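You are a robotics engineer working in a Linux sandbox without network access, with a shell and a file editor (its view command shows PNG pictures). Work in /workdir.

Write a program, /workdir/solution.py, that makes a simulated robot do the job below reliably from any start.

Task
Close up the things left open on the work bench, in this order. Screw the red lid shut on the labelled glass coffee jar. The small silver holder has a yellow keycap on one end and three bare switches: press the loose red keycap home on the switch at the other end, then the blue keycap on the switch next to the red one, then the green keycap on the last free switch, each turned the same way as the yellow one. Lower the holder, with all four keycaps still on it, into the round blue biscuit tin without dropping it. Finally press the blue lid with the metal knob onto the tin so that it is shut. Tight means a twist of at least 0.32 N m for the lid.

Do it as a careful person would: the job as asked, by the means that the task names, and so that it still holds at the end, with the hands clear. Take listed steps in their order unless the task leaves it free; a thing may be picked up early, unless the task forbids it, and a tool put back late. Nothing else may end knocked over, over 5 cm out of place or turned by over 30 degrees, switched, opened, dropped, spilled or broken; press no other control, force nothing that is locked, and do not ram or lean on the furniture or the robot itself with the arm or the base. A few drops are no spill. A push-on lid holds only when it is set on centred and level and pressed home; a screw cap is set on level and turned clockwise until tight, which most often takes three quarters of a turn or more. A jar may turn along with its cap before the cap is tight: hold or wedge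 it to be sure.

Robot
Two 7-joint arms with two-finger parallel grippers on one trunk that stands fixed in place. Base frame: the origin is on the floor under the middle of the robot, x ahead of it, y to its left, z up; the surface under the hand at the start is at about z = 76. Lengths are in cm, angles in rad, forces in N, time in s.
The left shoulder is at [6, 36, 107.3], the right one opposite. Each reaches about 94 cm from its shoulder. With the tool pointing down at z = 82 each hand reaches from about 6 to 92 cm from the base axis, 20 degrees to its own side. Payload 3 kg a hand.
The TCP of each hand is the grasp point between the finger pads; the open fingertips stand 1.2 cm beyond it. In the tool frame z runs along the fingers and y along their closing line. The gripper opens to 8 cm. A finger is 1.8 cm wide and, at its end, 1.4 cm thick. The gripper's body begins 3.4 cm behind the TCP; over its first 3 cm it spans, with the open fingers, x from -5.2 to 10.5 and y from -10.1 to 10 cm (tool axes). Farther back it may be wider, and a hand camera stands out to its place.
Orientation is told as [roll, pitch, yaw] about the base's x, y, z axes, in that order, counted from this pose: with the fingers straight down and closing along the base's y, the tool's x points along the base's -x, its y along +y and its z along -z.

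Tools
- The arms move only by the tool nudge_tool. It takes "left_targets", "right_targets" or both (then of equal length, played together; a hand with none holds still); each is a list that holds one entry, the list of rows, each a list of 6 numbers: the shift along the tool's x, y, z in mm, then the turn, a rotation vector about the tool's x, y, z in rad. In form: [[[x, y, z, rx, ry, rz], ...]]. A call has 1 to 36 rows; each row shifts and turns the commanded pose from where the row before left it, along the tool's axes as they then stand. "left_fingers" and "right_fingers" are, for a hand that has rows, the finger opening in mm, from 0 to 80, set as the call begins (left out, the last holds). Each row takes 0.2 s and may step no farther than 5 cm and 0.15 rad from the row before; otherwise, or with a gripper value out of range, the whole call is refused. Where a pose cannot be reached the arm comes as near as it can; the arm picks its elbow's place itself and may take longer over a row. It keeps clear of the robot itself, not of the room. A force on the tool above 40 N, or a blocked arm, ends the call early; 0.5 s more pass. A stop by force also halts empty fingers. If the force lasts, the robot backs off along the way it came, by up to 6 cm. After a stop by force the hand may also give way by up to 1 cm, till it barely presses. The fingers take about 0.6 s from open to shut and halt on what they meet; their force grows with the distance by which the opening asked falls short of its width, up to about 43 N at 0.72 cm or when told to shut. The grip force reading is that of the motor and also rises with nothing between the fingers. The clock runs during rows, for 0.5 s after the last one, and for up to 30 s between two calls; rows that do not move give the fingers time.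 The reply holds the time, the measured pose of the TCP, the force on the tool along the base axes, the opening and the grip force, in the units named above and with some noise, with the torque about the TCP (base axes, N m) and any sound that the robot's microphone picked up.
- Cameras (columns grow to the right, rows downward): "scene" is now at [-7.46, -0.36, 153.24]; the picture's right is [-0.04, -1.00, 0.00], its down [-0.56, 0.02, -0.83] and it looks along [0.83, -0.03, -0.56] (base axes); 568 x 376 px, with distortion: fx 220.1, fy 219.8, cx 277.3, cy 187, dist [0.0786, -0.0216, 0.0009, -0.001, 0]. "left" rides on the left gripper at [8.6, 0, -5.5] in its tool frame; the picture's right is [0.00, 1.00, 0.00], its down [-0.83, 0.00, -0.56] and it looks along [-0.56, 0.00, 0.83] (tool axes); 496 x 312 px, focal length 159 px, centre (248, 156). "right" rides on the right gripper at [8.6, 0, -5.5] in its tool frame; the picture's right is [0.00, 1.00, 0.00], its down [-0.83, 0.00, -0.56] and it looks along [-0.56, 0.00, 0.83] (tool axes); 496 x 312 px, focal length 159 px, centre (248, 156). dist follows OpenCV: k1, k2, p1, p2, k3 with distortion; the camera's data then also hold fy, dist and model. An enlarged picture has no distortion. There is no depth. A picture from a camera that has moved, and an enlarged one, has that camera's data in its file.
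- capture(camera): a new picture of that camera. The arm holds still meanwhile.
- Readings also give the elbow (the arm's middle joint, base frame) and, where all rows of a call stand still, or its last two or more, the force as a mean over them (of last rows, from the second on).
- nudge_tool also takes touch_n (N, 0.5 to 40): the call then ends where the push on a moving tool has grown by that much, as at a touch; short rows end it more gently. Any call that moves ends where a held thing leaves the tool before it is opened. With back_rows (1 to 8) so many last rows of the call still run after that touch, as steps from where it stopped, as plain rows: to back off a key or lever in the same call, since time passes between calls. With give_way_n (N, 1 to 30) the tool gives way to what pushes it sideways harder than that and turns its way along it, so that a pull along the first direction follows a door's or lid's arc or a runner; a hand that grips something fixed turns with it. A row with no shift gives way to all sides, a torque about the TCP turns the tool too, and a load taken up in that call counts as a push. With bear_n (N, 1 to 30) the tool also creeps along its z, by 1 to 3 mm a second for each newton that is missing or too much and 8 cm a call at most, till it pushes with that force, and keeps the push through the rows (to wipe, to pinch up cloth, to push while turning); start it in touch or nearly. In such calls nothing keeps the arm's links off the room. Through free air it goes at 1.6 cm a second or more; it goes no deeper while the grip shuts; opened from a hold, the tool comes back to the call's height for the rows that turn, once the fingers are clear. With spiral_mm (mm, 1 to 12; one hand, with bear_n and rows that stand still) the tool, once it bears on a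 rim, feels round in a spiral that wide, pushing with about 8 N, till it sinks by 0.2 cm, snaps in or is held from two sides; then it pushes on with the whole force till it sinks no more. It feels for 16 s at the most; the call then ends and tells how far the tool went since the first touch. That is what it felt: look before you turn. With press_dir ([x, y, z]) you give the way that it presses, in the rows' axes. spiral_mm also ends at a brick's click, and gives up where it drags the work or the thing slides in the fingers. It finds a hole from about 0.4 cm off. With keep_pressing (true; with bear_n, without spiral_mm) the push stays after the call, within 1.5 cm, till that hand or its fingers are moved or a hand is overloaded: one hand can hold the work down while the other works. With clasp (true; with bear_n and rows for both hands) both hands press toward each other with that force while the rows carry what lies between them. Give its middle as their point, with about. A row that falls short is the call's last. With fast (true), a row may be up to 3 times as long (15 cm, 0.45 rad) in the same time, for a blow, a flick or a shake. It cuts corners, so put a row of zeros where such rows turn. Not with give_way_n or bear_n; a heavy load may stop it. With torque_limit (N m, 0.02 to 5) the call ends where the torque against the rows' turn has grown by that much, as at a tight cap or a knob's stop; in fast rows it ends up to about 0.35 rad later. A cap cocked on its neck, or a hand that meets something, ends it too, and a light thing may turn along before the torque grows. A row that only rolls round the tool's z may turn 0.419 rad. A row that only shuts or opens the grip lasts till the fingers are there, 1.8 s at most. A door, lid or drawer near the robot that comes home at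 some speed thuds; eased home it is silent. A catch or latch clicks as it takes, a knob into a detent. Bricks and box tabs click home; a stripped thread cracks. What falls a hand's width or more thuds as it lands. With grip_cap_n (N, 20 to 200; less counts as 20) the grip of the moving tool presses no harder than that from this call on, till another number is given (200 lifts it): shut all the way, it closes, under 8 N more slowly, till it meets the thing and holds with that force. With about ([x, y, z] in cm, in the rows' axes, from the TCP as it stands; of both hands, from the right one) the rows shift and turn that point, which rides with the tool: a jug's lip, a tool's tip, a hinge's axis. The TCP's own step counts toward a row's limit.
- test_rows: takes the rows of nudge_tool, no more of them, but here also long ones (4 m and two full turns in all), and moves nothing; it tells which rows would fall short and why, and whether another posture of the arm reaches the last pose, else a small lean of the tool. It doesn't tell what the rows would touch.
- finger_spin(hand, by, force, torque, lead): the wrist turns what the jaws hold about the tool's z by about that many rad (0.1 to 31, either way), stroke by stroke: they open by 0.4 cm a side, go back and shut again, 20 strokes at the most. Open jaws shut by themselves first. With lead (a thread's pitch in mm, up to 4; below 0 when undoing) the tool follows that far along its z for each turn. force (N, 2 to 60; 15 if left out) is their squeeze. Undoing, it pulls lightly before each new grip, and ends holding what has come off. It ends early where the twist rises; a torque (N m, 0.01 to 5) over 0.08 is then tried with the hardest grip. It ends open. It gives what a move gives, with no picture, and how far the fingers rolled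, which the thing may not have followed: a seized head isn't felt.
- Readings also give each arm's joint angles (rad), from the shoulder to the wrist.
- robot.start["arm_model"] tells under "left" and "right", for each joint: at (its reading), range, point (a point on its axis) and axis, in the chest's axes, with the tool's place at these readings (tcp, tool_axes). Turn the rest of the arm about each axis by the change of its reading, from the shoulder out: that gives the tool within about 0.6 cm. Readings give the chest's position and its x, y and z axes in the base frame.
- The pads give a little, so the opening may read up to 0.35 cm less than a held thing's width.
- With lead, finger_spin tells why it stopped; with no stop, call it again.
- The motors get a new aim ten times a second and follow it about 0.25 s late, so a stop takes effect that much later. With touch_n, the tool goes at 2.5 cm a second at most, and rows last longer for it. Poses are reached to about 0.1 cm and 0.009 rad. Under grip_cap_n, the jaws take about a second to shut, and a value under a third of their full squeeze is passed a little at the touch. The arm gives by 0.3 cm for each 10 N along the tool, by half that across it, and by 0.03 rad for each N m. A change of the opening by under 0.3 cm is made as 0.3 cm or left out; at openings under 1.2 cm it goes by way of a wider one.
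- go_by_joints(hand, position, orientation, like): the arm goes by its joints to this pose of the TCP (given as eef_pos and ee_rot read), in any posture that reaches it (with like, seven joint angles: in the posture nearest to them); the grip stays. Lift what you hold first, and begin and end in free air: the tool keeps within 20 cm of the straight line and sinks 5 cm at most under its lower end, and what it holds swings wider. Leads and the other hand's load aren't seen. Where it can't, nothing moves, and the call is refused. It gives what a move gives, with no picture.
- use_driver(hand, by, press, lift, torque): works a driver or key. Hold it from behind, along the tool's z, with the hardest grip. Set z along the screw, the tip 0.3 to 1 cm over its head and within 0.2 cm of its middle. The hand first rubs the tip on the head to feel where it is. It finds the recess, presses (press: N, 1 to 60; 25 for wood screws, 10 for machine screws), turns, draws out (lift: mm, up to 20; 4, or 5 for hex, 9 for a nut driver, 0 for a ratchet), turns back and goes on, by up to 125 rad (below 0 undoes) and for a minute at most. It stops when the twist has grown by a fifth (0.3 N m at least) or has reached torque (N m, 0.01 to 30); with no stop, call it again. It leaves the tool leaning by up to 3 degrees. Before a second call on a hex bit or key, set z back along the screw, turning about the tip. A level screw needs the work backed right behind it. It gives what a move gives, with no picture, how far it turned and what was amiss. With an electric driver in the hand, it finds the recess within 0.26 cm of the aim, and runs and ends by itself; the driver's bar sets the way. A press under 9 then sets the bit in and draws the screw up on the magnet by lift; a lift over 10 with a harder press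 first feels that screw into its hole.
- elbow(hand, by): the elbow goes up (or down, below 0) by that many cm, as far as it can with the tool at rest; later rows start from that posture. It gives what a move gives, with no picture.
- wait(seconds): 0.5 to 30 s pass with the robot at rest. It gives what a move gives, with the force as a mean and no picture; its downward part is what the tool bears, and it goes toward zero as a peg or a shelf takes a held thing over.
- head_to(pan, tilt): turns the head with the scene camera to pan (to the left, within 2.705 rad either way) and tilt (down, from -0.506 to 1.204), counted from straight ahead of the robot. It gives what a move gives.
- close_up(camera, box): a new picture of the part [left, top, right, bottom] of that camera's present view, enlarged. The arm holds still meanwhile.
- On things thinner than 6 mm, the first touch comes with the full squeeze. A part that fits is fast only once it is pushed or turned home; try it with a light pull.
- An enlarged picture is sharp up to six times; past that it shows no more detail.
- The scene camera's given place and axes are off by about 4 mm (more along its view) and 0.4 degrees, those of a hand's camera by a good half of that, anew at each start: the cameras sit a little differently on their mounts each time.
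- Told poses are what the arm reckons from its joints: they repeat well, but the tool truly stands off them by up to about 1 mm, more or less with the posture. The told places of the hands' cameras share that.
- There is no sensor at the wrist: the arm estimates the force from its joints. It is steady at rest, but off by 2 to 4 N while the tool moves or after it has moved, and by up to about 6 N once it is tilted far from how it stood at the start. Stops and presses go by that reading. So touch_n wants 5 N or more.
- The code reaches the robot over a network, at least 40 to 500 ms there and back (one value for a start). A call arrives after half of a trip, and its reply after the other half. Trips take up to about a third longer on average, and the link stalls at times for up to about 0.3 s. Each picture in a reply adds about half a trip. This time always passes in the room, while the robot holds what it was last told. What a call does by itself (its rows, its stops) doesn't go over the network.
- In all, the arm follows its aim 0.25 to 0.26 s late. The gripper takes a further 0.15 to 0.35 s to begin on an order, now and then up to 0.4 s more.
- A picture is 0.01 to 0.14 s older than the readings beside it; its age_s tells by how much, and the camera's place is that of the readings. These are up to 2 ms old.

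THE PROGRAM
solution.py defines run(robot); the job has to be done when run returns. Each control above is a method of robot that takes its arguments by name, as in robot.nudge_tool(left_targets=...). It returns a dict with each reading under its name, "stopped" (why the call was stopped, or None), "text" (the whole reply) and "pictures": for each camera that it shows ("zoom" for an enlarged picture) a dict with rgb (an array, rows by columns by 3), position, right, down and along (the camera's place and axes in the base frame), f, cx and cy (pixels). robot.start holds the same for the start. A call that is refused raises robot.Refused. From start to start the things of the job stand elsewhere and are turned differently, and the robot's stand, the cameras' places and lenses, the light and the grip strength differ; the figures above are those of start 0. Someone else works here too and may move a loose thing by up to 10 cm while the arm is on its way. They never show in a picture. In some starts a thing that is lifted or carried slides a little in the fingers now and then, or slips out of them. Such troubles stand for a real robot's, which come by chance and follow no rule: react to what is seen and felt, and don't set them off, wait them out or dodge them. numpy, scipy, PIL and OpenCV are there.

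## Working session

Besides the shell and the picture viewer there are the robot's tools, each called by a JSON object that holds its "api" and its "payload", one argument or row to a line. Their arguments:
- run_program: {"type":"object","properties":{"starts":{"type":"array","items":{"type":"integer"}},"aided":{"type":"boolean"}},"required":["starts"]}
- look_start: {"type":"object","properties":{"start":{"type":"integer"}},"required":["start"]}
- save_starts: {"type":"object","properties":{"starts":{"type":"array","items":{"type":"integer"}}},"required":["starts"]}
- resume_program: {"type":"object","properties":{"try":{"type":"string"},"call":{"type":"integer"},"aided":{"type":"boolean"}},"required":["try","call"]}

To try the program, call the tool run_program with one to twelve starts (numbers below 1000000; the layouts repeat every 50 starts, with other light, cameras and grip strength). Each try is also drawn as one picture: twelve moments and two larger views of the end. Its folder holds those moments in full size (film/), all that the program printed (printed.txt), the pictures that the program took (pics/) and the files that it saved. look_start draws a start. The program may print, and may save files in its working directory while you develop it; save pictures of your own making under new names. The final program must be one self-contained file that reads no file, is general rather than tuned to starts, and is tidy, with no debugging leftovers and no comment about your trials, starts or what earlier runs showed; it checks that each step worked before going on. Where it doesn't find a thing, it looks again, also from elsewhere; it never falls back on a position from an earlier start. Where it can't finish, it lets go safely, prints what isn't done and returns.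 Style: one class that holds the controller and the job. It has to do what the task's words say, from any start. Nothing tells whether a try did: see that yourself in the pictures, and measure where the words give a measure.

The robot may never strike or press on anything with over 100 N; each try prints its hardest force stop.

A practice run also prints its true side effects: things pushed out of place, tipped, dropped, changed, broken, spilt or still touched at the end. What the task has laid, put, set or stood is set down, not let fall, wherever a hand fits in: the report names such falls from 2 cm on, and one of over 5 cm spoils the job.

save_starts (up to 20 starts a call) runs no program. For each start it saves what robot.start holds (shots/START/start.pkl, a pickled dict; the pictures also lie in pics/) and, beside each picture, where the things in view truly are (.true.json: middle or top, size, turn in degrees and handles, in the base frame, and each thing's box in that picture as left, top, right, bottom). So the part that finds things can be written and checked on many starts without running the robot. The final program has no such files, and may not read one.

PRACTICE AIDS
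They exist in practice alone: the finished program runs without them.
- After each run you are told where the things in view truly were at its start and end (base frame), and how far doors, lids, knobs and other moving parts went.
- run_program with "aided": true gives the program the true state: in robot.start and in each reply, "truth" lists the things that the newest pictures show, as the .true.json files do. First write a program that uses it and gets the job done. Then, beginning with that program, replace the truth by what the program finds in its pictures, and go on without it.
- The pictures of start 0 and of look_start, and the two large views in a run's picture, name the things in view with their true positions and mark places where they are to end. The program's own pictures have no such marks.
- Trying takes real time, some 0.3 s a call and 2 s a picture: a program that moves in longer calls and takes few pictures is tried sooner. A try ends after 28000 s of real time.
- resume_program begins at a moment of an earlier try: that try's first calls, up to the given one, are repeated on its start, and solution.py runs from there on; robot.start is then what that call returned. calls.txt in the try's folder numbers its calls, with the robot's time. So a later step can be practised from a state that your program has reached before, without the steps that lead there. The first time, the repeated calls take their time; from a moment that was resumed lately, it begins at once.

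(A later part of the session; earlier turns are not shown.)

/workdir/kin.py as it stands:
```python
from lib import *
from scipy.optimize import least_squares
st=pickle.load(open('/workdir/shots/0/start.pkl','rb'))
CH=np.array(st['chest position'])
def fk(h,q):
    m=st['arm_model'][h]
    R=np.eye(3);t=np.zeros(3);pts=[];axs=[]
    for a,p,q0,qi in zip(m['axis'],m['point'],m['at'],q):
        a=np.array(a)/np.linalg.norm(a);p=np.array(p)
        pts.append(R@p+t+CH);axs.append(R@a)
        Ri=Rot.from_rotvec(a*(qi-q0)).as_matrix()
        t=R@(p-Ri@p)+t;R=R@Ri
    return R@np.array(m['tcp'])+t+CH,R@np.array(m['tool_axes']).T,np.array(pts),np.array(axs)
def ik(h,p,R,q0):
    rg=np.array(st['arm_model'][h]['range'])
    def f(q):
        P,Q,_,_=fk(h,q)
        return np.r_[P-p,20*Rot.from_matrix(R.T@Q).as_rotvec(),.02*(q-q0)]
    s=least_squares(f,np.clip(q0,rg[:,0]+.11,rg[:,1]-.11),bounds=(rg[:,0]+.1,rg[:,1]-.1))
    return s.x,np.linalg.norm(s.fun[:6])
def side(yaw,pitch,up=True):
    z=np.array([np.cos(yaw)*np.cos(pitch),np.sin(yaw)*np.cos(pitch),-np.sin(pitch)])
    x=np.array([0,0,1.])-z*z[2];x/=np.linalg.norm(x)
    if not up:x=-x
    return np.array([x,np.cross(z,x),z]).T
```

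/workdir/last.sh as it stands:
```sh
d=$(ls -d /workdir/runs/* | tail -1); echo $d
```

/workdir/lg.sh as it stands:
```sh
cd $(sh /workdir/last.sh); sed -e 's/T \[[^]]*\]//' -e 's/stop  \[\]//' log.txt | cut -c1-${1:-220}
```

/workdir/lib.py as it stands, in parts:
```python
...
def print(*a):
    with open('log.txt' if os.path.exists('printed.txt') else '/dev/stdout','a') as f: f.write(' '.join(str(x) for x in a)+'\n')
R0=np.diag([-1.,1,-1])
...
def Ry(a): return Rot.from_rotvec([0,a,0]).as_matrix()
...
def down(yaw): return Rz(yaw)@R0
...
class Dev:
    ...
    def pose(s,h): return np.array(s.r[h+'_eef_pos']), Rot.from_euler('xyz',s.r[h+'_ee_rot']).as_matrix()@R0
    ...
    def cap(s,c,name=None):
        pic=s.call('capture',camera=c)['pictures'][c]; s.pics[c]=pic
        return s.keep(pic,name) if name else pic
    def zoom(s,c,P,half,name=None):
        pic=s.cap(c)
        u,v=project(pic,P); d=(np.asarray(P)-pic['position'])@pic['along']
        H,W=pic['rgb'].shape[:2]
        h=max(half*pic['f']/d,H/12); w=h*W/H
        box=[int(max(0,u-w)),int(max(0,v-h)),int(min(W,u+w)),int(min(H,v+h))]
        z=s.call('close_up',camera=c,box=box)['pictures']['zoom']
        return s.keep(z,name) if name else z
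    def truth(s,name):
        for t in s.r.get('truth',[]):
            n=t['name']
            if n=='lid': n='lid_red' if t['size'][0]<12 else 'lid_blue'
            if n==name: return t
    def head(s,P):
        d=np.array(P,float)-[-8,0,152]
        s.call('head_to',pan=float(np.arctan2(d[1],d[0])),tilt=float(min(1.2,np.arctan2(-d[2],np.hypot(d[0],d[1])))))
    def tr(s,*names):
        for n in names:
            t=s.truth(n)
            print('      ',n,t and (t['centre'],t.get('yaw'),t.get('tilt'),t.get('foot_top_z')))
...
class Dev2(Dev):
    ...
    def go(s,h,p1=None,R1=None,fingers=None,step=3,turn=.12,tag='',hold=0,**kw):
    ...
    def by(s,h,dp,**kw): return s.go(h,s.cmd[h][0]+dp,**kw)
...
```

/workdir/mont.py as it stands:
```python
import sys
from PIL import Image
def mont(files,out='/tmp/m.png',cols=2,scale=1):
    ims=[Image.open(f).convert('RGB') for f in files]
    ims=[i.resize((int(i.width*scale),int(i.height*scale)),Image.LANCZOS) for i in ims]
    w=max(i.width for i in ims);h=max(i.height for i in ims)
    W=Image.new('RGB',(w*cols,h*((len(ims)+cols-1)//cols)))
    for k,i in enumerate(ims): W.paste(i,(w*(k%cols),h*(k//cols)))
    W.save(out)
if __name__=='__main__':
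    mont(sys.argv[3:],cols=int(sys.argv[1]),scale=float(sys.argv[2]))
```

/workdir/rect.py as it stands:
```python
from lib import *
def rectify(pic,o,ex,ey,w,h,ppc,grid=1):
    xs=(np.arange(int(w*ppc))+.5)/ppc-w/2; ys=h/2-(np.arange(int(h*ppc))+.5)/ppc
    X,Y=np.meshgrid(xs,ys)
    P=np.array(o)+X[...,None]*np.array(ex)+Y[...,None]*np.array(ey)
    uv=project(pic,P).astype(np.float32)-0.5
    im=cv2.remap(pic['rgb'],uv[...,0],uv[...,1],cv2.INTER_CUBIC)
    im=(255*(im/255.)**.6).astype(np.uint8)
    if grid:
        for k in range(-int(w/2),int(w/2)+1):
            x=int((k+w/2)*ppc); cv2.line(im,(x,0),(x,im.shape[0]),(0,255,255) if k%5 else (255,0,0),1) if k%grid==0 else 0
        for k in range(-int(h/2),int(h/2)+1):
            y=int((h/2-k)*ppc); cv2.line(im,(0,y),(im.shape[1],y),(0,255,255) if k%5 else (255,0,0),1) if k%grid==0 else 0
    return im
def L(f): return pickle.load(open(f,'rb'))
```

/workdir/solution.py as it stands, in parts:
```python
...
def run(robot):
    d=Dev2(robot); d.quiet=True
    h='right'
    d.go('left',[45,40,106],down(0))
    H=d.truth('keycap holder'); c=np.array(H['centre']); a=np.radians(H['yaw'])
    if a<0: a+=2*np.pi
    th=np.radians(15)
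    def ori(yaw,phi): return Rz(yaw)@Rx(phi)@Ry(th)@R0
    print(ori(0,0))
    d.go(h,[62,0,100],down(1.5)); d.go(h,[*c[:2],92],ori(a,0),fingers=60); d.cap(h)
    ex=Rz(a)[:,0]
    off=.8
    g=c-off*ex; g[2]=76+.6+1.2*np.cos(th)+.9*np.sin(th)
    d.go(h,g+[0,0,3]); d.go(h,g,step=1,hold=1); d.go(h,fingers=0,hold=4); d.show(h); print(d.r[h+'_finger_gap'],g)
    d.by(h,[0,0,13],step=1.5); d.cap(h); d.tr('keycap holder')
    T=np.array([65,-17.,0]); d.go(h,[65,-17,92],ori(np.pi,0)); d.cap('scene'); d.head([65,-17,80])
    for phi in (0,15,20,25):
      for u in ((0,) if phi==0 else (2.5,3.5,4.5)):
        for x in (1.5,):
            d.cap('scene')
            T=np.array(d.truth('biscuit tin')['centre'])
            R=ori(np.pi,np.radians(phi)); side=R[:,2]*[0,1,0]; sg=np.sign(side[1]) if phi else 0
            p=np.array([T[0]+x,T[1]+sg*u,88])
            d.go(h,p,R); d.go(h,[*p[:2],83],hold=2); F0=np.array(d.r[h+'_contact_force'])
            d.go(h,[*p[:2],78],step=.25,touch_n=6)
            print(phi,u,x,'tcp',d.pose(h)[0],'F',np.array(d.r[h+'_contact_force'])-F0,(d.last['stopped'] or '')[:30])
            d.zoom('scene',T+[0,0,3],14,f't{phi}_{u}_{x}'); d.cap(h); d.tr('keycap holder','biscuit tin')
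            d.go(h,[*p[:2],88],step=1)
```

View /tmp/m.png

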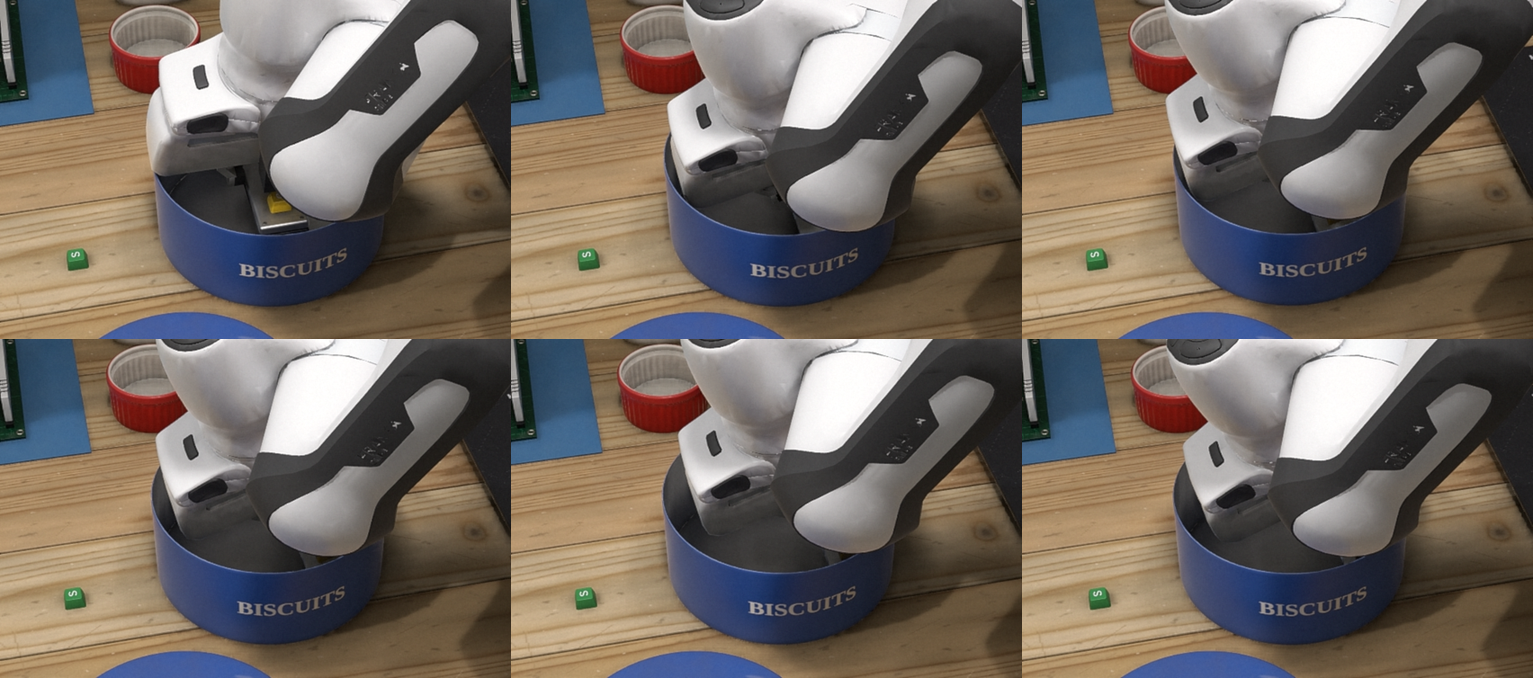

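```bash
cd /workdir; python - <<'EOF'
s=open('solution.py').read()
i=s.index("    for phi in (0,15")
s=s[:i]+'''    for phi,u,x in [(18,2.5,1.5),(18,3,1.5),(18,3.5,1.5),(21,2.5,1.5),(21,3,1.5),(21,3.5,1.5),(21,4,1.5),(21,3.5,.8),(21,3.5,2.2),(24,3,1.5),(24,3.5,1.5),(24,4,1.5),(24,4.5,1.5)]:
            d.cap('scene')
            T=np.array(d.truth('biscuit tin')['centre'])
            R=ori(np.pi,np.radians(phi)); side=R[:,2]*[0,1,0]; sg=np.sign(side[1]) if phi else 0
            p=np.array([T[0]+x,T[1]+sg*u,79.]); up=np.array([0,-sg*np.tan(np.radians(phi)),1])
            d.go(h,p+9*up,R); d.go(h,p+3*up,hold=2); F0=np.array(d.r[h+'_contact_force'])
            d.go(h,p-up,step=.25,touch_n=6)
            print(phi,u,x,'tcp',d.pose(h)[0],'F',np.array(d.r[h+'_contact_force'])-F0,(d.last['stopped'] or '')[:200])
            d.cap('scene'); d.cap(h); d.tr('keycap holder','biscuit tin')
            d.go(h,p+9*up,step=1)
'''
open('solution.py','w').write(s)
EOF
```

```text
(no output)
```

{"api": "run_program", "payload": {
  "starts": [5],
  "aided": true
}}

```text
start 5: the program ran to its end; ended at 132 s after 103 calls; force stops 7, the hardest at 42 N; side effects: sampler is still touched; picture: runs/019_start5/film.png
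truly, at the start (base frame, cm): coffee jar middle [55.4, 28.8, 84.1], turned 157.0 degrees; keycap holder middle [63.9, 9.9, 77.0], turned 173.0 degrees; biscuit tin middle [65.0, -17.0, 80.2], turned -90.0 degrees; lid middle [44.0, 24.0, 77.3], turned -90.0 degrees; blue keycap middle [56.0, 20.0, 76.5], turned 0.0 degrees; red keycap middle [64.0, 20.0, 76.5], turned 0.0 degrees; yellow keycap middle [60.0, 10.4, 78.5], turned 173.0 degrees; test button middle [70.0, 36.2, 78.1], slid to -0.0 (shut 0.0, open 0.2); cell tester middle [70.0, 34.0, 77.8], turned -90.0 degrees; lid middle [45.5, -6.0, 77.7], turned -90.0 degrees; green keycap middle [64.0, 0.0, 76.5], turned 0.0 degrees; controller dock middle [84.0, -26.0, 78.1], turned -90.0 degrees; spare direction pad middle [53.1, -47.1, 80.3], slid to -0.0 (shut 0.0, open 0.2); charger switch middle [72.0, 46.6, 78.9], turned to 10.0 degrees (shut 10.0, open -10.0); spare back bumper middle [55.5, -48.0, 79.8], slid to -0.0 (shut 0.0, open 0.1); notebook middle [93.8, -19.1, 127.6], turned -93.0 degrees
truly, at the end (base frame, cm): coffee jar middle [55.4, 28.8, 84.1], turned 157.0 degrees; keycap holder middle [66.8, -14.6, 87.0], turned 180.0 degrees; biscuit tin middle [66.5, -13.9, 80.2], turned -87.0 degrees; yellow keycap middle [62.9, -14.0, 88.4], turned 180.0 degrees; green keycap middle [64.0, 0.0, 76.5], turned 0.0 degrees; controller dock middle [84.0, -26.0, 78.1], turned -90.0 degrees; ramekin middle [89.0, -10.5, 78.3], turned -90.0 degrees; lid middle [45.5, -6.0, 77.7], turned -90.0 degrees; lid middle [44.0, 24.0, 77.3], turned -90.0 degrees; white memory module middle [95.0, 3.9, 78.4], turned -90.0 degrees; kitchen scale middle [72.0, -47.0, 76.9], turned -90.0 degrees; spray bottle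 middle [102.5, -12.5, 89.5], turned -90.0 degrees; dock cord middle [100.3, -26.5, 82.1]; black memory module middle [95.0, 6.7, 78.4], turned -90.0 degrees; red keycap middle [64.0, 20.0, 76.5], turned 0.0 degrees; spare brake trigger middle [56.0, -47.6, 78.8], slid to -0.0 (shut 0.0, open 0.4)
truly, parts that move: test button slides from 0 (shut) to 2 (open) mm: -0 at the start, -0 to -0 on the way, -0 at the end; spare direction pad slides from 0 (shut) to 2 (open) mm: -0 at the start, -0 to -0 on the way, -0 at the end; charger switch turns from 10 (shut) to -10 (open) degrees: 10 at the start, 10 to 10 on the way, 10 at the end; spare back bumper slides from 0 (shut) to 1 (open) mm: -0 at the start, -0 to -0 on the way, -0 at the end; spare brake trigger slides from 0 (shut) to 4 (open) mm: -0 at the start, -0 to -0 on the way, -0 at the end; spare blue thumb stick turns from 0 (shut) to 22 (open) degrees: 0 at the start, 0 to 0 on the way, 0 at the end; tester bay spring slides from 0 (shut) to 3 (open) mm: -0 at the start, -0 to -0 on the way, -0 at the end; kitchen scale tare button slides from 0 (shut) to 2 (open) mm: -0 at the start, -0 to -0 on the way, -0 at the end
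```

```bash
cd /workdir; D=$(sh last.sh); cat $D/log.txt | paste - - - | sed -e 's/stopped in row//; s/ \+/ /g'; grep -n -A3 "stopped" $D/printed.txt | head
```

```text
[[-0.966 0. -0.259]	 [ 0. 1. 0. ]	 [ 0.259 0. -0.966]]
4.18 [64.694 9.803 77.992]	 keycap holder ([63.9, 9.8, 90.0], 173.0, 0, [89.0, 91.0])	18 2.5 1.5 tcp [ 66.53 -17.83 83.9 ] F [ 0.2 -0.7 -0.5] 4 (right hand): the force on the tool changed by as much as was asked; the commanded pose now lies on the row's line, as far along as the tool got
 keycap holder ([65.8, -18.2, 82.9], -179.0, 17, [81.4, 84.5])	 biscuit tin ([65.0, -16.8, 80.2], -90.0, 0, [76.0, 84.5])	18 3 1.5 tcp [ 66.58 -18.56 82.69] F [1.3 0.6 0.5] 6 (right hand): the force on the tool changed by as much as was asked; the commanded pose now lies on the row's line, as far along as the tool got
 keycap holder ([65.8, -18.9, 81.7], 180.0, 18, [80.1, 83.3])	 biscuit tin ([65.0, -16.5, 80.2], -89.0, 0, [76.0, 84.5])	18 3.5 1.5 tcp [ 66.57 -19.94 79.45] F [1.3 0.4 0.5] 13 (right hand): the force on the tool changed by as much as was asked; the commanded pose now lies on the row's line, as far along as the tool got
 keycap holder ([65.8, -20.3, 78.5], -180.0, 18, [76.9, 80.1])	 biscuit tin ([65.0, -16.5, 80.2], -89.0, 0, [76.0, 84.5])	21 2.5 1.5 tcp [ 66.82 -16.37 83.8 ] F [ 6.5 -10.5 -33.3] 4 (right hand): the force on the tool passed its limit at 42 N (the readings are from after the stop); the commanded pose is now the measured one
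 keycap holder ([66.1, -16.8, 82.8], -179.0, 14, [81.3, 84.3])	 biscuit tin ([65.0, -16.4, 80.2], -89.0, 0, [76.0, 84.5])	21 3 1.5 tcp [ 66.53 -17.58 84.17] F [-0.9 -1.2 -0.8] 5 (right hand): the force on the tool changed by as much as was asked; the commanded pose now lies on the row's line, as far along as the tool got
 keycap holder ([65.8, -17.9, 83.2], -180.0, 20, [81.6, 84.9])	 biscuit tin ([65.0, -16.1, 80.2], -88.0, 0, [76.0, 84.5])	21 3.5 1.5 tcp [ 66.57 -19.59 79.1 ] F [-0.9 -0.4 0.3] 15 (right hand): the force on the tool changed by as much as was asked; the commanded pose now lies on the row's line, as far along as the tool got
 keycap holder ([65.8, -20.0, 78.2], 180.0, 22, [76.5, 79.9])	 biscuit tin ([65.1, -15.9, 80.2], -88.0, 0, [76.0, 84.5])	21 4 1.5 tcp [ 66.57 -19.75 79.2 ] F [0.8 0.8 0.1] 15 (right hand): the force on the tool changed by as much as was asked; the commanded pose now lies on the row's line, as far along as the tool got
 keycap holder ([65.8, -20.2, 78.3], -180.0, 22, [76.6, 79.9])	 biscuit tin ([65.2, -15.9, 80.2], -88.0, 0, [76.0, 84.5])	21 3.5 0.8 tcp [ 66.04 -19.47 79.37] F [1.3 1.5 1. ] 24 (right hand): the force on the tool changed by as much as was asked; the commanded pose now lies on the row's line, as far along as the tool got
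 keycap holder ([65.3, -19.8, 78.4], 180.0, 20, [76.7, 80.1])	 biscuit tin ([65.2, -15.8, 80.2], -88.0, 0, [76.0, 84.5])	21 3.5 2.2 tcp [ 67.44 -19.14 79.02] F [0.7 0.3 0.3] 16 (right hand): the force on the tool changed by as much as was asked; the commanded pose now lies on the row's line, as far along as the tool got
 keycap holder ([66.7, -19.6, 78.1], -180.0, 21, [76.4, 79.8])	 biscuit tin ([65.5, -15.7, 80.2], -89.0, 0, [76.0, 84.5])	24 3 1.5 tcp [ 67.1 -18.12 79.82] F [-0.3 1.6 0.8] 23 (right hand): the force on the tool changed by as much as was asked; the commanded pose now lies on the row's line, as far along as the tool got
 keycap holder ([66.3, -18.5, 78.8], -179.0, 17, [77.2, 80.4])	 biscuit tin ([65.9, -14.1, 80.2], -87.0, 0, [76.0, 84.5])	24 3.5 1.5 tcp [ 67.54 -15.21 84.71] F [-0.1 -1.9 0.6] 4 (right hand): the force on the tool changed by as much as was asked; the commanded pose now lies on the row's line, as far along as the tool got
 keycap holder ([66.8, -15.6, 83.8], -180.0, 23, [82.0, 85.5])	 biscuit tin ([65.9, -14.0, 80.2], -86.0, 0, [76.0, 84.5])	24 4 1.5 tcp [ 67.34 -17.86 79.18] F [-0.9 2.2 0.2] 15 (right hand): the force on the tool changed by as much as was asked; the commanded pose now lies on the row's line, as far along as the tool got
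 keycap holder ([66.6, -18.3, 78.2], -180.0, 25, [76.5, 80.0])	 biscuit tin ([66.1, -14.0, 80.2], -86.0, 0, [76.0, 84.5])	24 4.5 1.5 tcp [ 67.62 -18.25 79.12] F [-0.8 2. -0.6] 15 (right hand): the force on the tool changed by as much as was asked; the commanded pose now lies on the row's line, as far along as the tool got
 keycap holder ([66.9, -18.7, 78.2], 180.0, 24, [76.4, 80.0])	 biscuit tin ([66.6, -14.2, 80.2], -87.0, 0, [76.0, 84.5])	
```

```bash
cd /workdir; cat > solution.py <<'EOF'
import sys; sys.path.insert(0,'/workdir')
from kin import *
def run(robot):
    d=Dev2(robot)
    h='right'
    d.go('left',[45,40,106],down(0))
    R=Ry(-.55)@down(np.pi)
    d.go(h,[60,0,105],down(1.5)); d.go(h,[60,0,105],R,fingers=42); d.head([55,0,110]); d.zoom('scene',d.pose(h)[0]-7*R[:,2],13,'palm')
    d.go(h,[60,0,105],down(1.5))
    d.go(h,[55,-10,100],down(0)); d.head([55,-10,80]); d.cap('scene')
    L=np.array(d.truth('lid_blue')['centre']); T=np.array(d.truth('biscuit tin')['centre'])
    d.go(h,[*L[:2],90],down(0),fingers=50); d.cap(h,'lid_w'); d.zoom(h,[*L[:2],78.5],2.5,'knob')
    d.zoom('scene',L,11,'lid_s')
    d.go(h,[*L[:2],81]); d.go(h,[*L[:2],78],step=.2,touch_n=6)
    z=d.pose(h)[0][2]
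    d.go(h,[*L[:2],z+.2]); d.go(h,fingers=0,hold=4)
    d.by(h,[0,0,2],step=.5); d.cap(h,'held'); d.tr('lid_blue')
    d.by(h,[0,0,10],step=2); d.cap(h); d.tr('lid_blue'); d.cap('scene')
    d.go(h,[*T[:2],z+11]); d.zoom('scene',T+[0,0,5],11,'over'); d.cap(h,'over_h'); d.tr('lid_blue','biscuit tin')
    for dx,dy in [(.9,0),(.7,0),(.5,0),(.3,0),(0,.7),(0,.5),(0,.3),(0,0)]:
        T=np.array(d.truth('biscuit tin')['centre'])
        d.go(h,[T[0]+dx,T[1]+dy,z+10]); print(dx,dy)
        d.go(h,[T[0]+dx,T[1]+dy,z+6],step=.2,touch_n=6); d.tr('lid_blue','biscuit tin')
        if dx or dy: d.by(h,[0,0,2])
    for i in range(10):
        r=d.by(h,[0,0,-.15],hold=2); d.tr('lid_blue')
        if r['stopped']: break
    d.go(h,fingers=50,hold=3); d.by(h,[0,0,10]); d.zoom('scene',T+[0,0,5],11,'done'); d.tr('lid_blue','biscuit tin')
EOF
```

```text
(no output)
```

{"api": "run_program", "payload": {
  "starts": [5],
  "aided": true
}}

```text
start 5: the program ran to its end; ended at 93 s after 66 calls; force stops 0; side effects: none; picture: runs/020_start5/film.png
truly, at the start (base frame, cm): coffee jar middle [55.4, 28.8, 84.1], turned 157.0 degrees; keycap holder middle [63.9, 9.9, 77.0], turned 173.0 degrees; biscuit tin middle [65.0, -17.0, 80.2], turned -90.0 degrees; lid middle [44.0, 24.0, 77.3], turned -90.0 degrees; blue keycap middle [56.0, 20.0, 76.5], turned 0.0 degrees; red keycap middle [64.0, 20.0, 76.5], turned 0.0 degrees; yellow keycap middle [60.0, 10.4, 78.5], turned 173.0 degrees; test button middle [70.0, 36.2, 78.1], slid to -0.0 (shut 0.0, open 0.2); cell tester middle [70.0, 34.0, 77.8], turned -90.0 degrees; lid middle [45.5, -6.0, 77.7], turned -90.0 degrees; green keycap middle [64.0, 0.0, 76.5], turned 0.0 degrees; controller dock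 middle [84.0, -26.0, 78.1], turned -90.0 degrees; spare direction pad middle [53.1, -47.1, 80.3], slid to -0.0 (shut 0.0, open 0.2); charger switch middle [72.0, 46.6, 78.9], turned to 10.0 degrees (shut 10.0, open -10.0); spare back bumper middle [55.5, -48.0, 79.8], slid to -0.0 (shut 0.0, open 0.1); notebook middle [93.8, -19.1, 127.6], turned -93.0 degrees
truly, at the end (base frame, cm): coffee jar middle [55.4, 28.8, 84.1], turned 157.0 degrees; keycap holder middle [63.9, 9.9, 77.0], turned 173.0 degrees; biscuit tin middle [64.9, -16.9, 80.2], turned -90.0 degrees; lid middle [65.0, -16.9, 84.7], turned -90.0 degrees; green keycap middle [64.0, 0.0, 76.5], turned 0.0 degrees; controller dock middle [84.0, -26.0, 78.1], turned -90.0 degrees; left dock contact middle [87.3, -21.6, 77.1], slid to -0.0 (shut 0.0, open 0.2); ramekin middle [89.0, -10.5, 78.3], turned -90.0 degrees; right dock contact middle [87.3, -30.4, 77.1], slid to -0.0 (shut 0.0, open 0.2); yellow keycap middle [60.0, 10.4, 78.5], turned 173.0 degrees; lid middle [44.0, 24.0, 77.3], turned -90.0 degrees; kitchen scale middle [72.0, -47.0, 76.9], turned -90.0 degrees; blue keycap middle [56.0, 20.0, 76.5], turned 0.0 degrees; cell tester middle [70.0, 34.0, 77.8], turned -90.0 degrees; charger switch middle [72.0, 46.6, 78.9], turned to 10.0 degrees (shut 10.0, open -10.0); spray bottle middle [102.5, -12.5, 89.5], turned -90.0 degrees
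truly, parts that move: test button slides from 0 (shut) to 2 (open) mm: -0 at the start, -0 to -0 on the way, -0 at the end; spare direction pad slides from 0 (shut) to 2 (open) mm: -0 at the start, -0 to -0 on the way, -0 at the end; charger switch turns from 10 (shut) to -10 (open) degrees: 10 at the start, 10 to 10 on the way, 10 at the end; spare back bumper slides from 0 (shut) to 1 (open) mm: -0 at the start, -0 to -0 on the way, -0 at the end; spare brake trigger slides from 0 (shut) to 4 (open) mm: -0 at the start, -0 to -0 on the way, -0 at the end; spare blue thumb stick turns from 0 (shut) to 22 (open) degrees: 0 at the start, 0 to 0 on the way, 0 at the end; spray bottle trigger turns from 0 (shut) to 20 (open) degrees: -0 at the start, -0 to -0 on the way, -0 at the end; kitchen scale tare button slides from 0 (shut) to 2 (open) mm: -0 at the start, -0 to -0 on the way, -0 at the end
```

```bash
cd /workdir; D=$(sh last.sh); sh lg.sh 170 | tail -n +8; python - <<'EOF'
import sys,glob; sys.path.insert(0,'/workdir')
from rect import *
D=sorted(glob.glob('/workdir/runs/*'))[-1]
p=L(D+'/palm.pkl'); s=p['state']; P=np.array(s['right_eef_pos']); R=Rot.from_euler('xyz',s['right_ee_rot']).as_matrix()@R0
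im=rectify(p,P-7*R[:,2],R[:,1],-R[:,2],26,18,22)
cv2.imwrite('/tmp/r.png',im[...,::-1])
EOF
python mont.py 3 1 /tmp/r.png $D/lid_w.png $D/knob.png $D/lid_s.png $D/over.png $D/done.png
```

```text
 26.3 right [45.47, -5.96, 79.04] [0.0, 0.0, 0.002] F [0.6, -0.5, 2.1]  gap 5.0 0.1 stop stopped in row 13 (right hand): the force on the tool change []
 27.2 right [45.56, -6.08, 79.27] [0.0, -0.002, 0.002] F [0.0, -0.4, 0.9]  gap 5.0 0.1 
 29.5 right [45.53, -6.01, 79.24] [-0.002, 0.0, 0.002] F [0.5, -0.3, 1.6]  gap 2.02 35.9 
 31.1 right [45.46, -6.01, 81.24] [0.0, 0.0, 0.002] F [1.3, 1.3, -0.6]  gap 2.02 36.1 
       lid_blue ([45.5, -6.0, 79.7], -90.0, 0, [78.0, 81.4])
 33.1 right [45.5, -6.03, 91.24] [-0.002, 0.0, 0.002] F [-0.3, 2.3, 0.4]  gap 2.02 36.3 
       lid_blue ([45.5, -6.1, 89.7], -90.0, 0, [88.0, 91.4])
 35.9 right [65.03, -17.12, 90.06] [0.0, 0.0, 0.002] F [-0.8, 1.7, 0.2]  gap 2.02 35.6 
       lid_blue ([65.0, -17.1, 88.5], -90.0, 0, [86.8, 90.2])
       biscuit tin ([65.0, -17.0, 80.2], -90.0, 0, [76.0, 84.5])
 37.6 right [65.85, -17.04, 89.09] [0.0, 0.0, 0.002] F [0.8, 1.7, 1.3]  gap 2.02 35.8 
0.9 0
 40.5 right [65.83, -17.02, 87.23] [-0.002, 0.002, 0.002] F [1.4, 1.9, 1.8]  gap 2.02 36.3 stop stopped in row 11 (right hand): the force on the tool change []
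       lid_blue ([65.7, -17.0, 85.7], -90.0, 6, [82.9, 88.5])
       biscuit tin ([65.0, -17.0, 80.2], -90.0, 0, [76.0, 84.5])
 41.3 right [65.81, -17.05, 89.15] [-0.002, 0.0, 0.002] F [0.0, 1.4, -0.8]  gap 2.02 36.2 
 42.2 right [65.72, -17.02, 89.03] [-0.002, 0.0, 0.002] F [0.3, 1.7, 0.1]  gap 2.02 35.6 
0.7 0
 45.2 right [65.76, -17.07, 87.22] [0.003, -0.003, 0.002] F [0.3, -0.4, 2.0]  gap 2.02 36.0 stop stopped in row 12 (right hand): the force on the tool change []
       lid_blue ([65.6, -17.1, 85.7], -90.0, 6, [82.9, 88.5])
       biscuit tin ([65.0, -17.0, 80.2], -90.0, 0, [76.0, 84.5])
 46.1 right [65.71, -17.06, 89.17] [0.002, -0.002, 0.002] F [-0.4, 0.5, -0.1]  gap 2.02 36.6 
 46.9 right [65.47, -16.93, 89.08] [0.002, -0.003, 0.002] F [0.2, 0.6, 0.3]  gap 2.02 36.1 
0.5 0
 50.0 right [65.51, -16.97, 87.05] [0.0, -0.004, 0.002] F [0.6, 0.7, 2.3]  gap 2.02 36.5 stop stopped in row 12 (right hand): the force on the tool change []
       lid_blue ([65.4, -17.0, 85.5], -90.0, 5, [83.0, 88.1])
       biscuit tin ([65.0, -17.0, 80.2], -90.0, 0, [76.0, 84.5])
 50.9 right [65.48, -17.01, 88.97] [0.002, -0.002, 0.002] F [0.2, 0.6, -0.7]  gap 2.02 36.2 
 51.8 right [65.28, -16.96, 88.98] [0.002, -0.004, 0.002] F [0.3, 0.9, -0.6]  gap 2.02 36.3 
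0.3 0
 55.0 right [65.22, -16.98, 86.83] [0.004, -0.004, 0.002] F [-2.4, 1.6, 0.6]  gap 2.02 36.4 stop stopped in row 13 (right hand): the force on the tool change []
       lid_blue ([65.1, -17.0, 85.3], -90.0, 3, [83.1, 87.6])
       biscuit tin ([65.0, -17.0, 80.2], -90.0, 0, [76.0, 84.5])
 55.9 right [65.26, -17.04, 88.79] [0.002, -0.002, 0.002] F [1.2, 0.9, -1.6]  gap 2.02 36.1 
 56.7 right [65.06, -16.32, 89.05] [0.002, -0.004, 0.002] F [1.0, -0.1, -1.4]  gap 2.02 36.0 
0 0.7
 59.6 right [65.09, -16.26, 87.5] [-0.004, -0.004, 0.002] F [-0.5, 1.4, -1.8]  gap 2.02 36.0 stop stopped in row 11 (right hand): the force on the tool change []
       lid_blue ([65.1, -16.4, 86.0], -90.0, 3, [83.7, 88.4])
       biscuit tin ([65.0, -17.0, 80.2], -90.0, 0, [76.0, 84.5])
 60.5 right [65.12, -16.3, 89.47] [-0.002, 0.002, 0.002] F [0.4, 1.3, -1.8]  gap 2.02 35.8 
 61.3 right [65.03, -16.54, 89.06] [0.0, 0.0, 0.002] F [0.4, 1.0, -0.8]  gap 2.02 36.0 
0 0.5
 64.6 right [65.04, -16.49, 87.21] [-0.008, -0.002, 0.002] F [1.2, 1.4, -0.5]  gap 2.02 36.5 stop stopped in row 13 (right hand): the force on the tool change []
       lid_blue ([65.0, -16.6, 85.7], -90.0, 4, [83.3, 88.2])
       biscuit tin ([65.0, -17.0, 80.2], -90.0, 0, [76.0, 84.5])
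 65.4 right [64.99, -16.57, 89.17] [0.0, -0.004, 0.002] F [1.2, 1.1, -0.9]  gap 1.98 35.8 
 66.3 right [64.93, -16.82, 89.06] [0.0, -0.004, 0.002] F [0.7, 1.3, -0.4]  gap 1.98 35.5 
0 0.3
 70.2 right [65.01, -16.84, 86.35] [0.005, -0.003, 0.0] F [0.8, -1.1, 0.8]  gap 2.02 35.6 stop stopped in row 16 (right hand): the force on the tool change []
       lid_blue ([65.0, -16.9, 84.9], -90.0, 1, [83.1, 86.7])
       biscuit tin ([65.0, -17.0, 80.2], -90.0, 0, [76.0, 84.5])
 71.1 right [64.96, -16.75, 88.3] [0.0, -0.002, 0.0] F [1.2, 1.0, -1.4]  gap 2.02 36.2 
 72.0 right [64.82, -16.86, 88.98] [0.002, -0.004, 0.0] F [1.9, 1.3, -1.1]  gap 2.02 36.8 
0 0
 76.0 right [64.85, -16.83, 86.36] [0.004, -0.002, -0.001] F [-0.4, 1.7, 2.4]  gap 2.02 35.8 stop stopped in row 16 (right hand): the force on the tool change []
       lid_blue ([64.8, -16.9, 84.9], -90.0, 0, [83.2, 86.7])
       biscuit tin ([64.8, -16.9, 80.2], -90.0, 0, [76.0, 84.5])
 77.2 right [64.86, -16.83, 86.33] [0.004, -0.002, -0.001] F [-1.0, 0.9, 4.3]  gap 2.02 36.5 
       lid_blue ([64.8, -16.9, 84.9], -90.0, 0, [83.2, 86.6])
 78.5 right [64.83, -16.85, 86.22] [0.004, -0.002, -0.001] F [-2.2, 0.5, 5.4]  gap 2.02 35.8 stop  ['heard: snap']
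       lid_blue ([64.8, -16.9, 84.8], -90.0, 0, [83.1, 86.5])
 79.8 right [64.83, -16.85, 86.22] [0.004, -0.002, -0.001] F [-2.7, 0.6, 8.7]  gap 2.02 35.9 
       lid_blue ([64.8, -16.9, 84.8], -90.0, 0, [83.1, 86.5])
 81.1 right [64.83, -16.85, 86.22] [0.004, -0.003, -0.001] F [-4.4, -0.2, 12.7]  gap 2.02 35.6 
       lid_blue ([64.8, -16.9, 84.8], -90.0, 0, [83.1, 86.5])
 82.3 right [64.83, -16.85, 86.22] [0.004, -0.003, -0.001] F [-5.4, -0.5, 14.7]  gap 2.02 36.5 
       lid_blue ([64.8, -16.9, 84.8], -90.0, 0, [83.1, 86.5])
 83.6 right [64.84, -16.84, 86.22] [0.002, -0.005, -0.002] F [-7.0, -1.1, 18.6]  gap 2.02 35.8 
       lid_blue ([64.8, -16.9, 84.8], -90.0, 0, [83.1, 86.5])
 84.8 right [64.85, -16.84, 86.21] [0.002, -0.005, -0.002] F [-7.8, -1.5, 20.5]  gap 2.02 36.3 
       lid_blue ([64.8, -16.9, 84.8], -90.0, 0, [83.1, 86.5])
 86.1 right [64.86, -16.84, 86.21] [0.002, -0.007, -0.002] F [-9.4, -2.2, 24.4]  gap 2.02 35.9 
       lid_blue ([64.8, -16.9, 84.8], -90.0, 0, [83.1, 86.5])
 87.4 right [64.87, -16.84, 86.2] [0.002, -0.009, -0.002] F [-10.1, -2.2, 26.3]  gap 2.02 36.0 
       lid_blue ([64.9, -16.9, 84.8], -90.0, 0, [83.1, 86.5])
 88.7 right [64.89, -16.84, 86.17] [0.002, -0.009, -0.002] F [-10.7, -2.5, 28.0]  gap 2.02 36.3 
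       lid_blue ([64.9, -16.9, 84.8], -90.0, 0, [83.1, 86.5])
 91.4 right [64.99, -16.85, 86.09] [0.0, -0.009, -0.002] F [-0.6, 1.7, 1.6]  gap 5.0 0.0 
 92.9 right [64.85, -16.8, 94.74] [0.002, 0.0, -0.002] F [0.6, 1.1, -0.2]  gap 5.0 0.1 
       lid_blue ([65.0, -16.9, 84.7], -90.0, 0, [83.0, 86.4])
       biscuit tin ([64.9, -16.9, 80.2], -90.0, 0, [76.0, 84.5])
```

View /tmp/m.png

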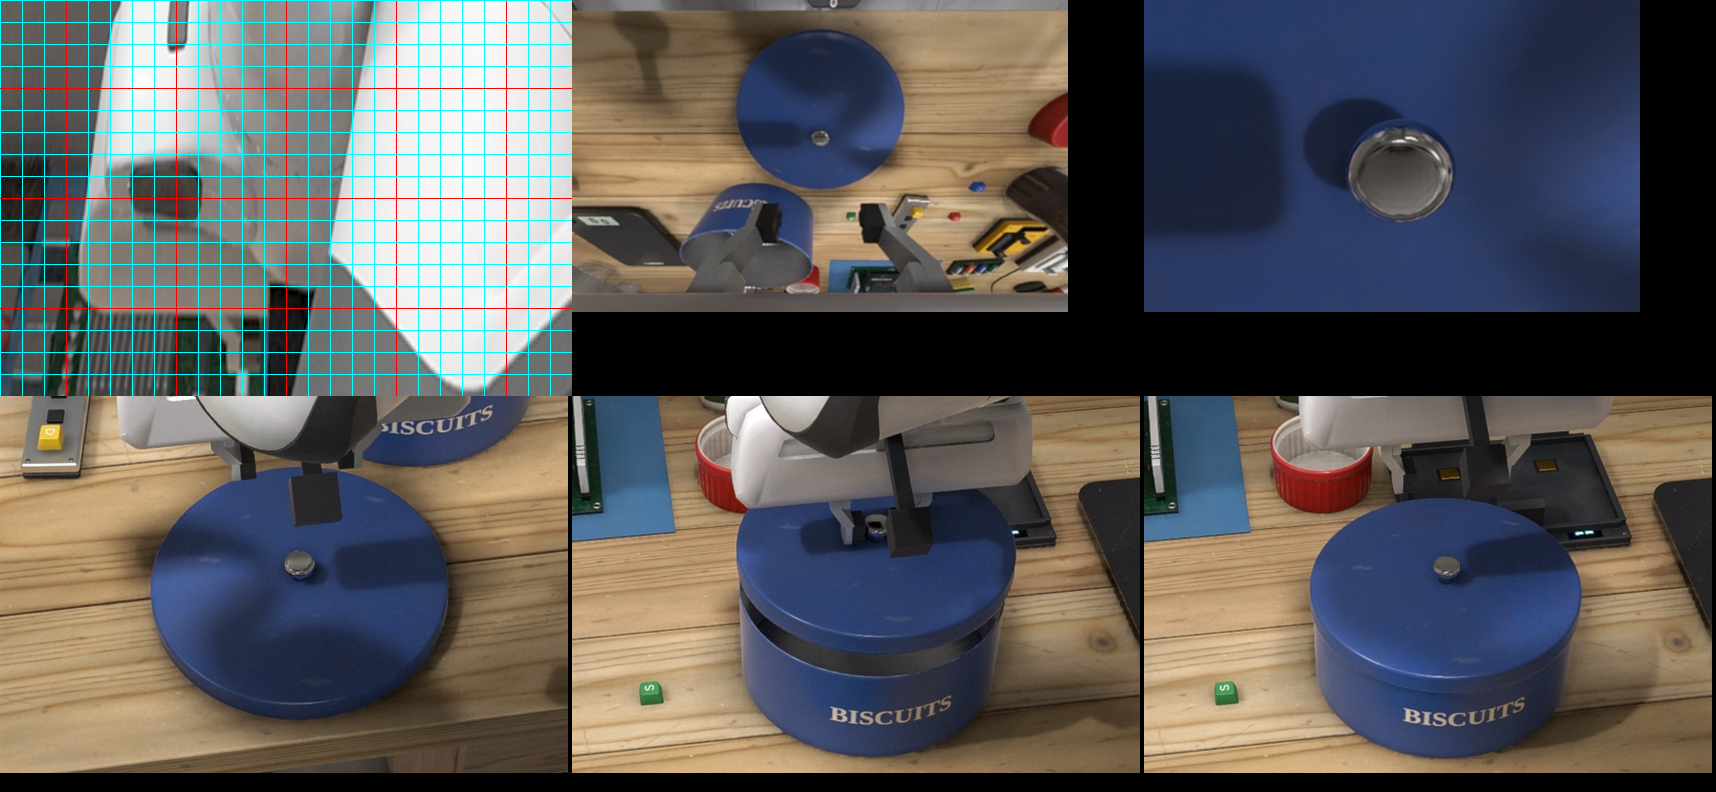

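```bash
cd /workdir; cat runs/005_start0/solution.py; (cat runs/005_start0/log.txt 2>/dev/null || cat runs/005_start0/printed.txt) | sed -e 's/stop  \[\]//' | cut -c1-190 | tail -45
```

```text
import sys; sys.path.insert(0,'/workdir')
from lib import *
def run(robot):
    d=Dev(robot)
    jar=np.array([53.9,33.1]); lid=np.array([49,24.])
    def st():
        d.cap('left')
        for t in d.r['truth']:
            if t['name']=='coffee jar' or (t['name']=='lid' and t.get('size',[0])[0]<12): print('    ',t)
    yaw=1.1
    d.move('left',[*lid,100],down(yaw))
    d.cap('left','a0')
    d.move('left',[*lid,82],down(yaw))
    d.move('left',[*lid,77.9],down(yaw),step=1,touch_n=8)
    d.grip('left',0)
    st()
    d.move('left',[*lid,98],down(yaw))
    st(); d.cap('left','a1')
    d.move('left',[*jar,98],down(yaw))
    d.move('left',[*jar,95.5],down(yaw))
    d.cap('left','a2'); st()
    d.move('left',[*jar,90],down(yaw),step=.25,touch_n=6)
    st()
    d.rel('left',[[0]*6]*5,bear_n=10); st()
    for i in range(10):
        r=d.rel('left',[[0,0,0,0,0,.1]]*5,bear_n=20,torque_limit=.5,keep_pressing=True); st()
        if r['stopped']: break
    d.cap('left','a3')
     {'name': 'coffee jar', 'centre': [53.9, 33.1, 84.1], 'size': [8.0, 8.0, 16.3], 'yaw': 173.0, 'tilt': 0, 'foot_top_z': [76.0, 92.3]}
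     {'name': 'lid', 'centre': [49.0, 24.0, 77.3], 'size': [6.6, 6.5, 2.6], 'yaw': -90.0, 'tilt': 0, 'foot_top_z': [76.0, 78.6]}
 10.6 left [48.96, 24.06, 98.03] [-0.001, 0.007, 1.1] F [0.2, 1.3, -0.9] T [-0.11, 0.14, -0.03] gap 6.38 43.2 stop None []
     {'name': 'coffee jar', 'centre': [53.9, 33.1, 84.1], 'size': [8.0, 8.0, 16.3], 'yaw': 173.0, 'tilt': 0, 'foot_top_z': [76.0, 92.3]}
     {'name': 'lid', 'centre': [49.0, 24.0, 97.4], 'size': [6.6, 6.5, 2.6], 'yaw': -90.0, 'tilt': 1, 'foot_top_z': [96.1, 98.8]}
 12.1 left [53.92, 33.05, 98.03] [0.002, -0.002, 1.103] F [1.1, -0.2, -0.4] T [0.1, 0.0, 0.05] gap 6.38 42.8 stop None []
 12.8 left [53.92, 33.13, 95.57] [-0.007, -0.005, 1.103] F [-0.5, 1.2, 0.7] T [-0.14, 0.11, -0.02] gap 6.38 43.6 stop None []
     {'name': 'coffee jar', 'centre': [53.9, 33.1, 84.1], 'size': [8.0, 8.0, 16.3], 'yaw': 173.0, 'tilt': 0, 'foot_top_z': [76.0, 92.3]}
     {'name': 'lid', 'centre': [54.0, 33.1, 94.9], 'size': [6.6, 6.5, 2.6], 'yaw': -90.0, 'tilt': 1, 'foot_top_z': [93.6, 96.3]}
 15.2 left [53.95, 33.13, 94.2] [0.0, -0.002, 1.101] F [-0.6, 1.0, 0.8] T [0.05, -0.02, 0.09] gap 6.38 43.1 stop stopped in row 8 (left hand): the force on the tool changed by as much as was
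     {'name': 'coffee jar', 'centre': [53.9, 33.1, 84.1], 'size': [8.0, 8.0, 16.3], 'yaw': 173.0, 'tilt': 0, 'foot_top_z': [76.0, 92.3]}
     {'name': 'lid', 'centre': [54.0, 33.1, 93.6], 'size': [6.6, 6.5, 2.6], 'yaw': -90.0, 'tilt': 0, 'foot_top_z': [92.3, 94.9]}
 16.9 left [54.0, 33.12, 94.17] [0.003, 0.002, 1.101] F [-2.4, 1.1, 9.3] T [-0.07, 0.2, 0.1] gap 6.38 43.4 stop None []
     {'name': 'coffee jar', 'centre': [53.9, 33.1, 84.1], 'size': [8.0, 8.0, 16.3], 'yaw': 174.0, 'tilt': 0, 'foot_top_z': [76.0, 92.3]}
     {'name': 'lid', 'centre': [54.1, 33.1, 93.6], 'size': [6.6, 6.5, 2.6], 'yaw': -90.0, 'tilt': 0, 'foot_top_z': [92.3, 94.9]}
 18.6 left [53.94, 33.07, 92.24] [0.005, 0.0, 0.597] F [-4.0, 0.1, 17.0] T [0.17, 0.25, 0.17] gap 6.38 42.9 stop None []
     {'name': 'coffee jar', 'centre': [54.0, 33.1, 84.2], 'size': [8.0, 8.0, 16.3], 'yaw': 173.0, 'tilt': 0, 'foot_top_z': [76.0, 92.3]}
     {'name': 'lid', 'centre': [54.0, 33.1, 91.7], 'size': [6.6, 6.5, 2.6], 'yaw': -119.0, 'tilt': 0, 'foot_top_z': [90.3, 93.0]}
 20.2 left [53.96, 33.11, 92.22] [0.003, -0.002, 0.101] F [-4.9, 0.1, 19.3] T [0.01, 0.45, -0.1] gap 6.38 42.6 stop None []
     {'name': 'coffee jar', 'centre': [54.0, 33.1, 84.2], 'size': [8.0, 8.0, 16.3], 'yaw': 172.0, 'tilt': 0, 'foot_top_z': [76.0, 92.3]}
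     {'name': 'lid', 'centre': [54.1, 33.1, 91.6], 'size': [6.6, 6.5, 2.6], 'yaw': -147.0, 'tilt': 0, 'foot_top_z': [90.3, 92.9]}
 22.3 left [53.96, 33.15, 92.18] [0.0, -0.005, -0.4] F [-5.7, 0.6, 22.9] T [0.1, 0.46, -0.13] gap 6.38 42.9 stop None []
     {'name': 'coffee jar', 'centre': [54.0, 33.1, 84.2], 'size': [8.0, 8.0, 16.3], 'yaw': 171.0, 'tilt': 0, 'foot_top_z': [76.0, 92.3]}
     {'name': 'lid', 'centre': [54.1, 33.1, 91.6], 'size': [6.6, 6.5, 2.6], 'yaw': -176.0, 'tilt': 0, 'foot_top_z': [90.3, 92.9]}
 23.9 left [54.13, 33.2, 92.18] [0.005, -0.005, -0.901] F [-0.7, 2.7, 19.0] T [-0.31, 0.58, 0.0] gap 6.38 42.6 stop None []
     {'name': 'coffee jar', 'centre': [54.2, 33.2, 84.2], 'size': [8.0, 8.0, 16.3], 'yaw': 167.0, 'tilt': 0, 'foot_top_z': [76.0, 92.3]}
     {'name': 'lid', 'centre': [54.2, 33.1, 91.6], 'size': [6.6, 6.5, 2.6], 'yaw': 155.0, 'tilt': 0, 'foot_top_z': [90.2, 92.9]}
 25.6 left [54.14, 33.16, 92.16] [0.005, 0.0, -1.401] F [0.8, 3.8, 21.3] T [-0.38, 0.94, -0.05] gap 6.38 43.1 stop None []
     {'name': 'coffee jar', 'centre': [54.2, 33.2, 84.2], 'size': [8.0, 8.0, 16.3], 'yaw': 166.0, 'tilt': 0, 'foot_top_z': [76.0, 92.3]}
     {'name': 'lid', 'centre': [54.2, 33.1, 91.5], 'size': [6.6, 6.5, 2.6], 'yaw': 126.0, 'tilt': 0, 'foot_top_z': [90.2, 92.9]}
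 27.2 left [54.17, 33.18, 92.13] [0.005, 0.0, -1.899] F [1.6, 3.4, 19.7] T [-0.26, 0.4, -0.19] gap 6.38 42.7 stop None []
     {'name': 'coffee jar', 'centre': [54.2, 33.1, 84.2], 'size': [8.0, 8.0, 16.3], 'yaw': 165.0, 'tilt': 0, 'foot_top_z': [76.0, 92.3]}
     {'name': 'lid', 'centre': [54.2, 33.1, 91.5], 'size': [6.6, 6.5, 2.6], 'yaw': 98.0, 'tilt': 0, 'foot_top_z': [90.2, 92.8]}
 29.3 left [54.21, 33.14, 92.1] [0.003, 0.005, -2.4] F [4.4, 2.9, 17.9] T [0.24, 0.6, -0.19] gap 6.38 41.9 stop None []
     {'name': 'coffee jar', 'centre': [54.3, 33.1, 84.2], 'size': [8.0, 8.0, 16.3], 'yaw': 165.0, 'tilt': 0, 'foot_top_z': [76.0, 92.3]}
     {'name': 'lid', 'centre': [54.2, 33.1, 91.5], 'size': [6.6, 6.5, 2.6], 'yaw': 69.0, 'tilt': 0, 'foot_top_z': [90.1, 92.8]}
 31.0 left [54.23, 33.11, 92.08] [0.002, 0.007, -2.901] F [2.5, 1.1, 20.3] T [-0.28, 0.63, -0.04] gap 6.38 42.6 stop None []
     {'name': 'coffee jar', 'centre': [54.3, 33.1, 84.2], 'size': [8.0, 8.0, 16.3], 'yaw': 164.0, 'tilt': 0, 'foot_top_z': [76.0, 92.3]}
     {'name': 'lid', 'centre': [54.2, 33.1, 91.4], 'size': [6.6, 6.5, 2.6], 'yaw': 40.0, 'tilt': 0, 'foot_top_z': [90.1, 92.8]}
 32.6 left [54.25, 33.11, 92.04] [-0.002, 0.005, 2.88] F [2.6, 1.7, 20.4] T [-0.62, 0.53, -0.11] gap 6.38 42.7 stop None []
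     {'name': 'coffee jar', 'centre': [54.3, 33.1, 84.2], 'size': [8.0, 8.0, 16.3], 'yaw': 164.0, 'tilt': 0, 'foot_top_z': [76.0, 92.3]}
     {'name': 'lid', 'centre': [54.2, 33.1, 91.4], 'size': [6.6, 6.5, 2.6], 'yaw': 11.0, 'tilt': 0, 'foot_top_z': [90.1, 92.7]}
 35.5 left [54.17, 32.91, 91.96] [0.0, 0.0, 2.384] F [-2.0, -2.0, 21.3] T [-0.14, 0.62, 0.08] gap 6.38 42.4 stop None []
     {'name': 'coffee jar', 'centre': [54.2, 32.9, 84.2], 'size': [8.0, 8.0, 16.3], 'yaw': 156.0, 'tilt': 0, 'foot_top_z': [76.0, 92.3]}
     {'name': 'lid', 'centre': [54.2, 32.9, 91.4], 'size': [6.6, 6.5, 2.6], 'yaw': -17.0, 'tilt': 0, 'foot_top_z': [90.1, 92.7]}
```

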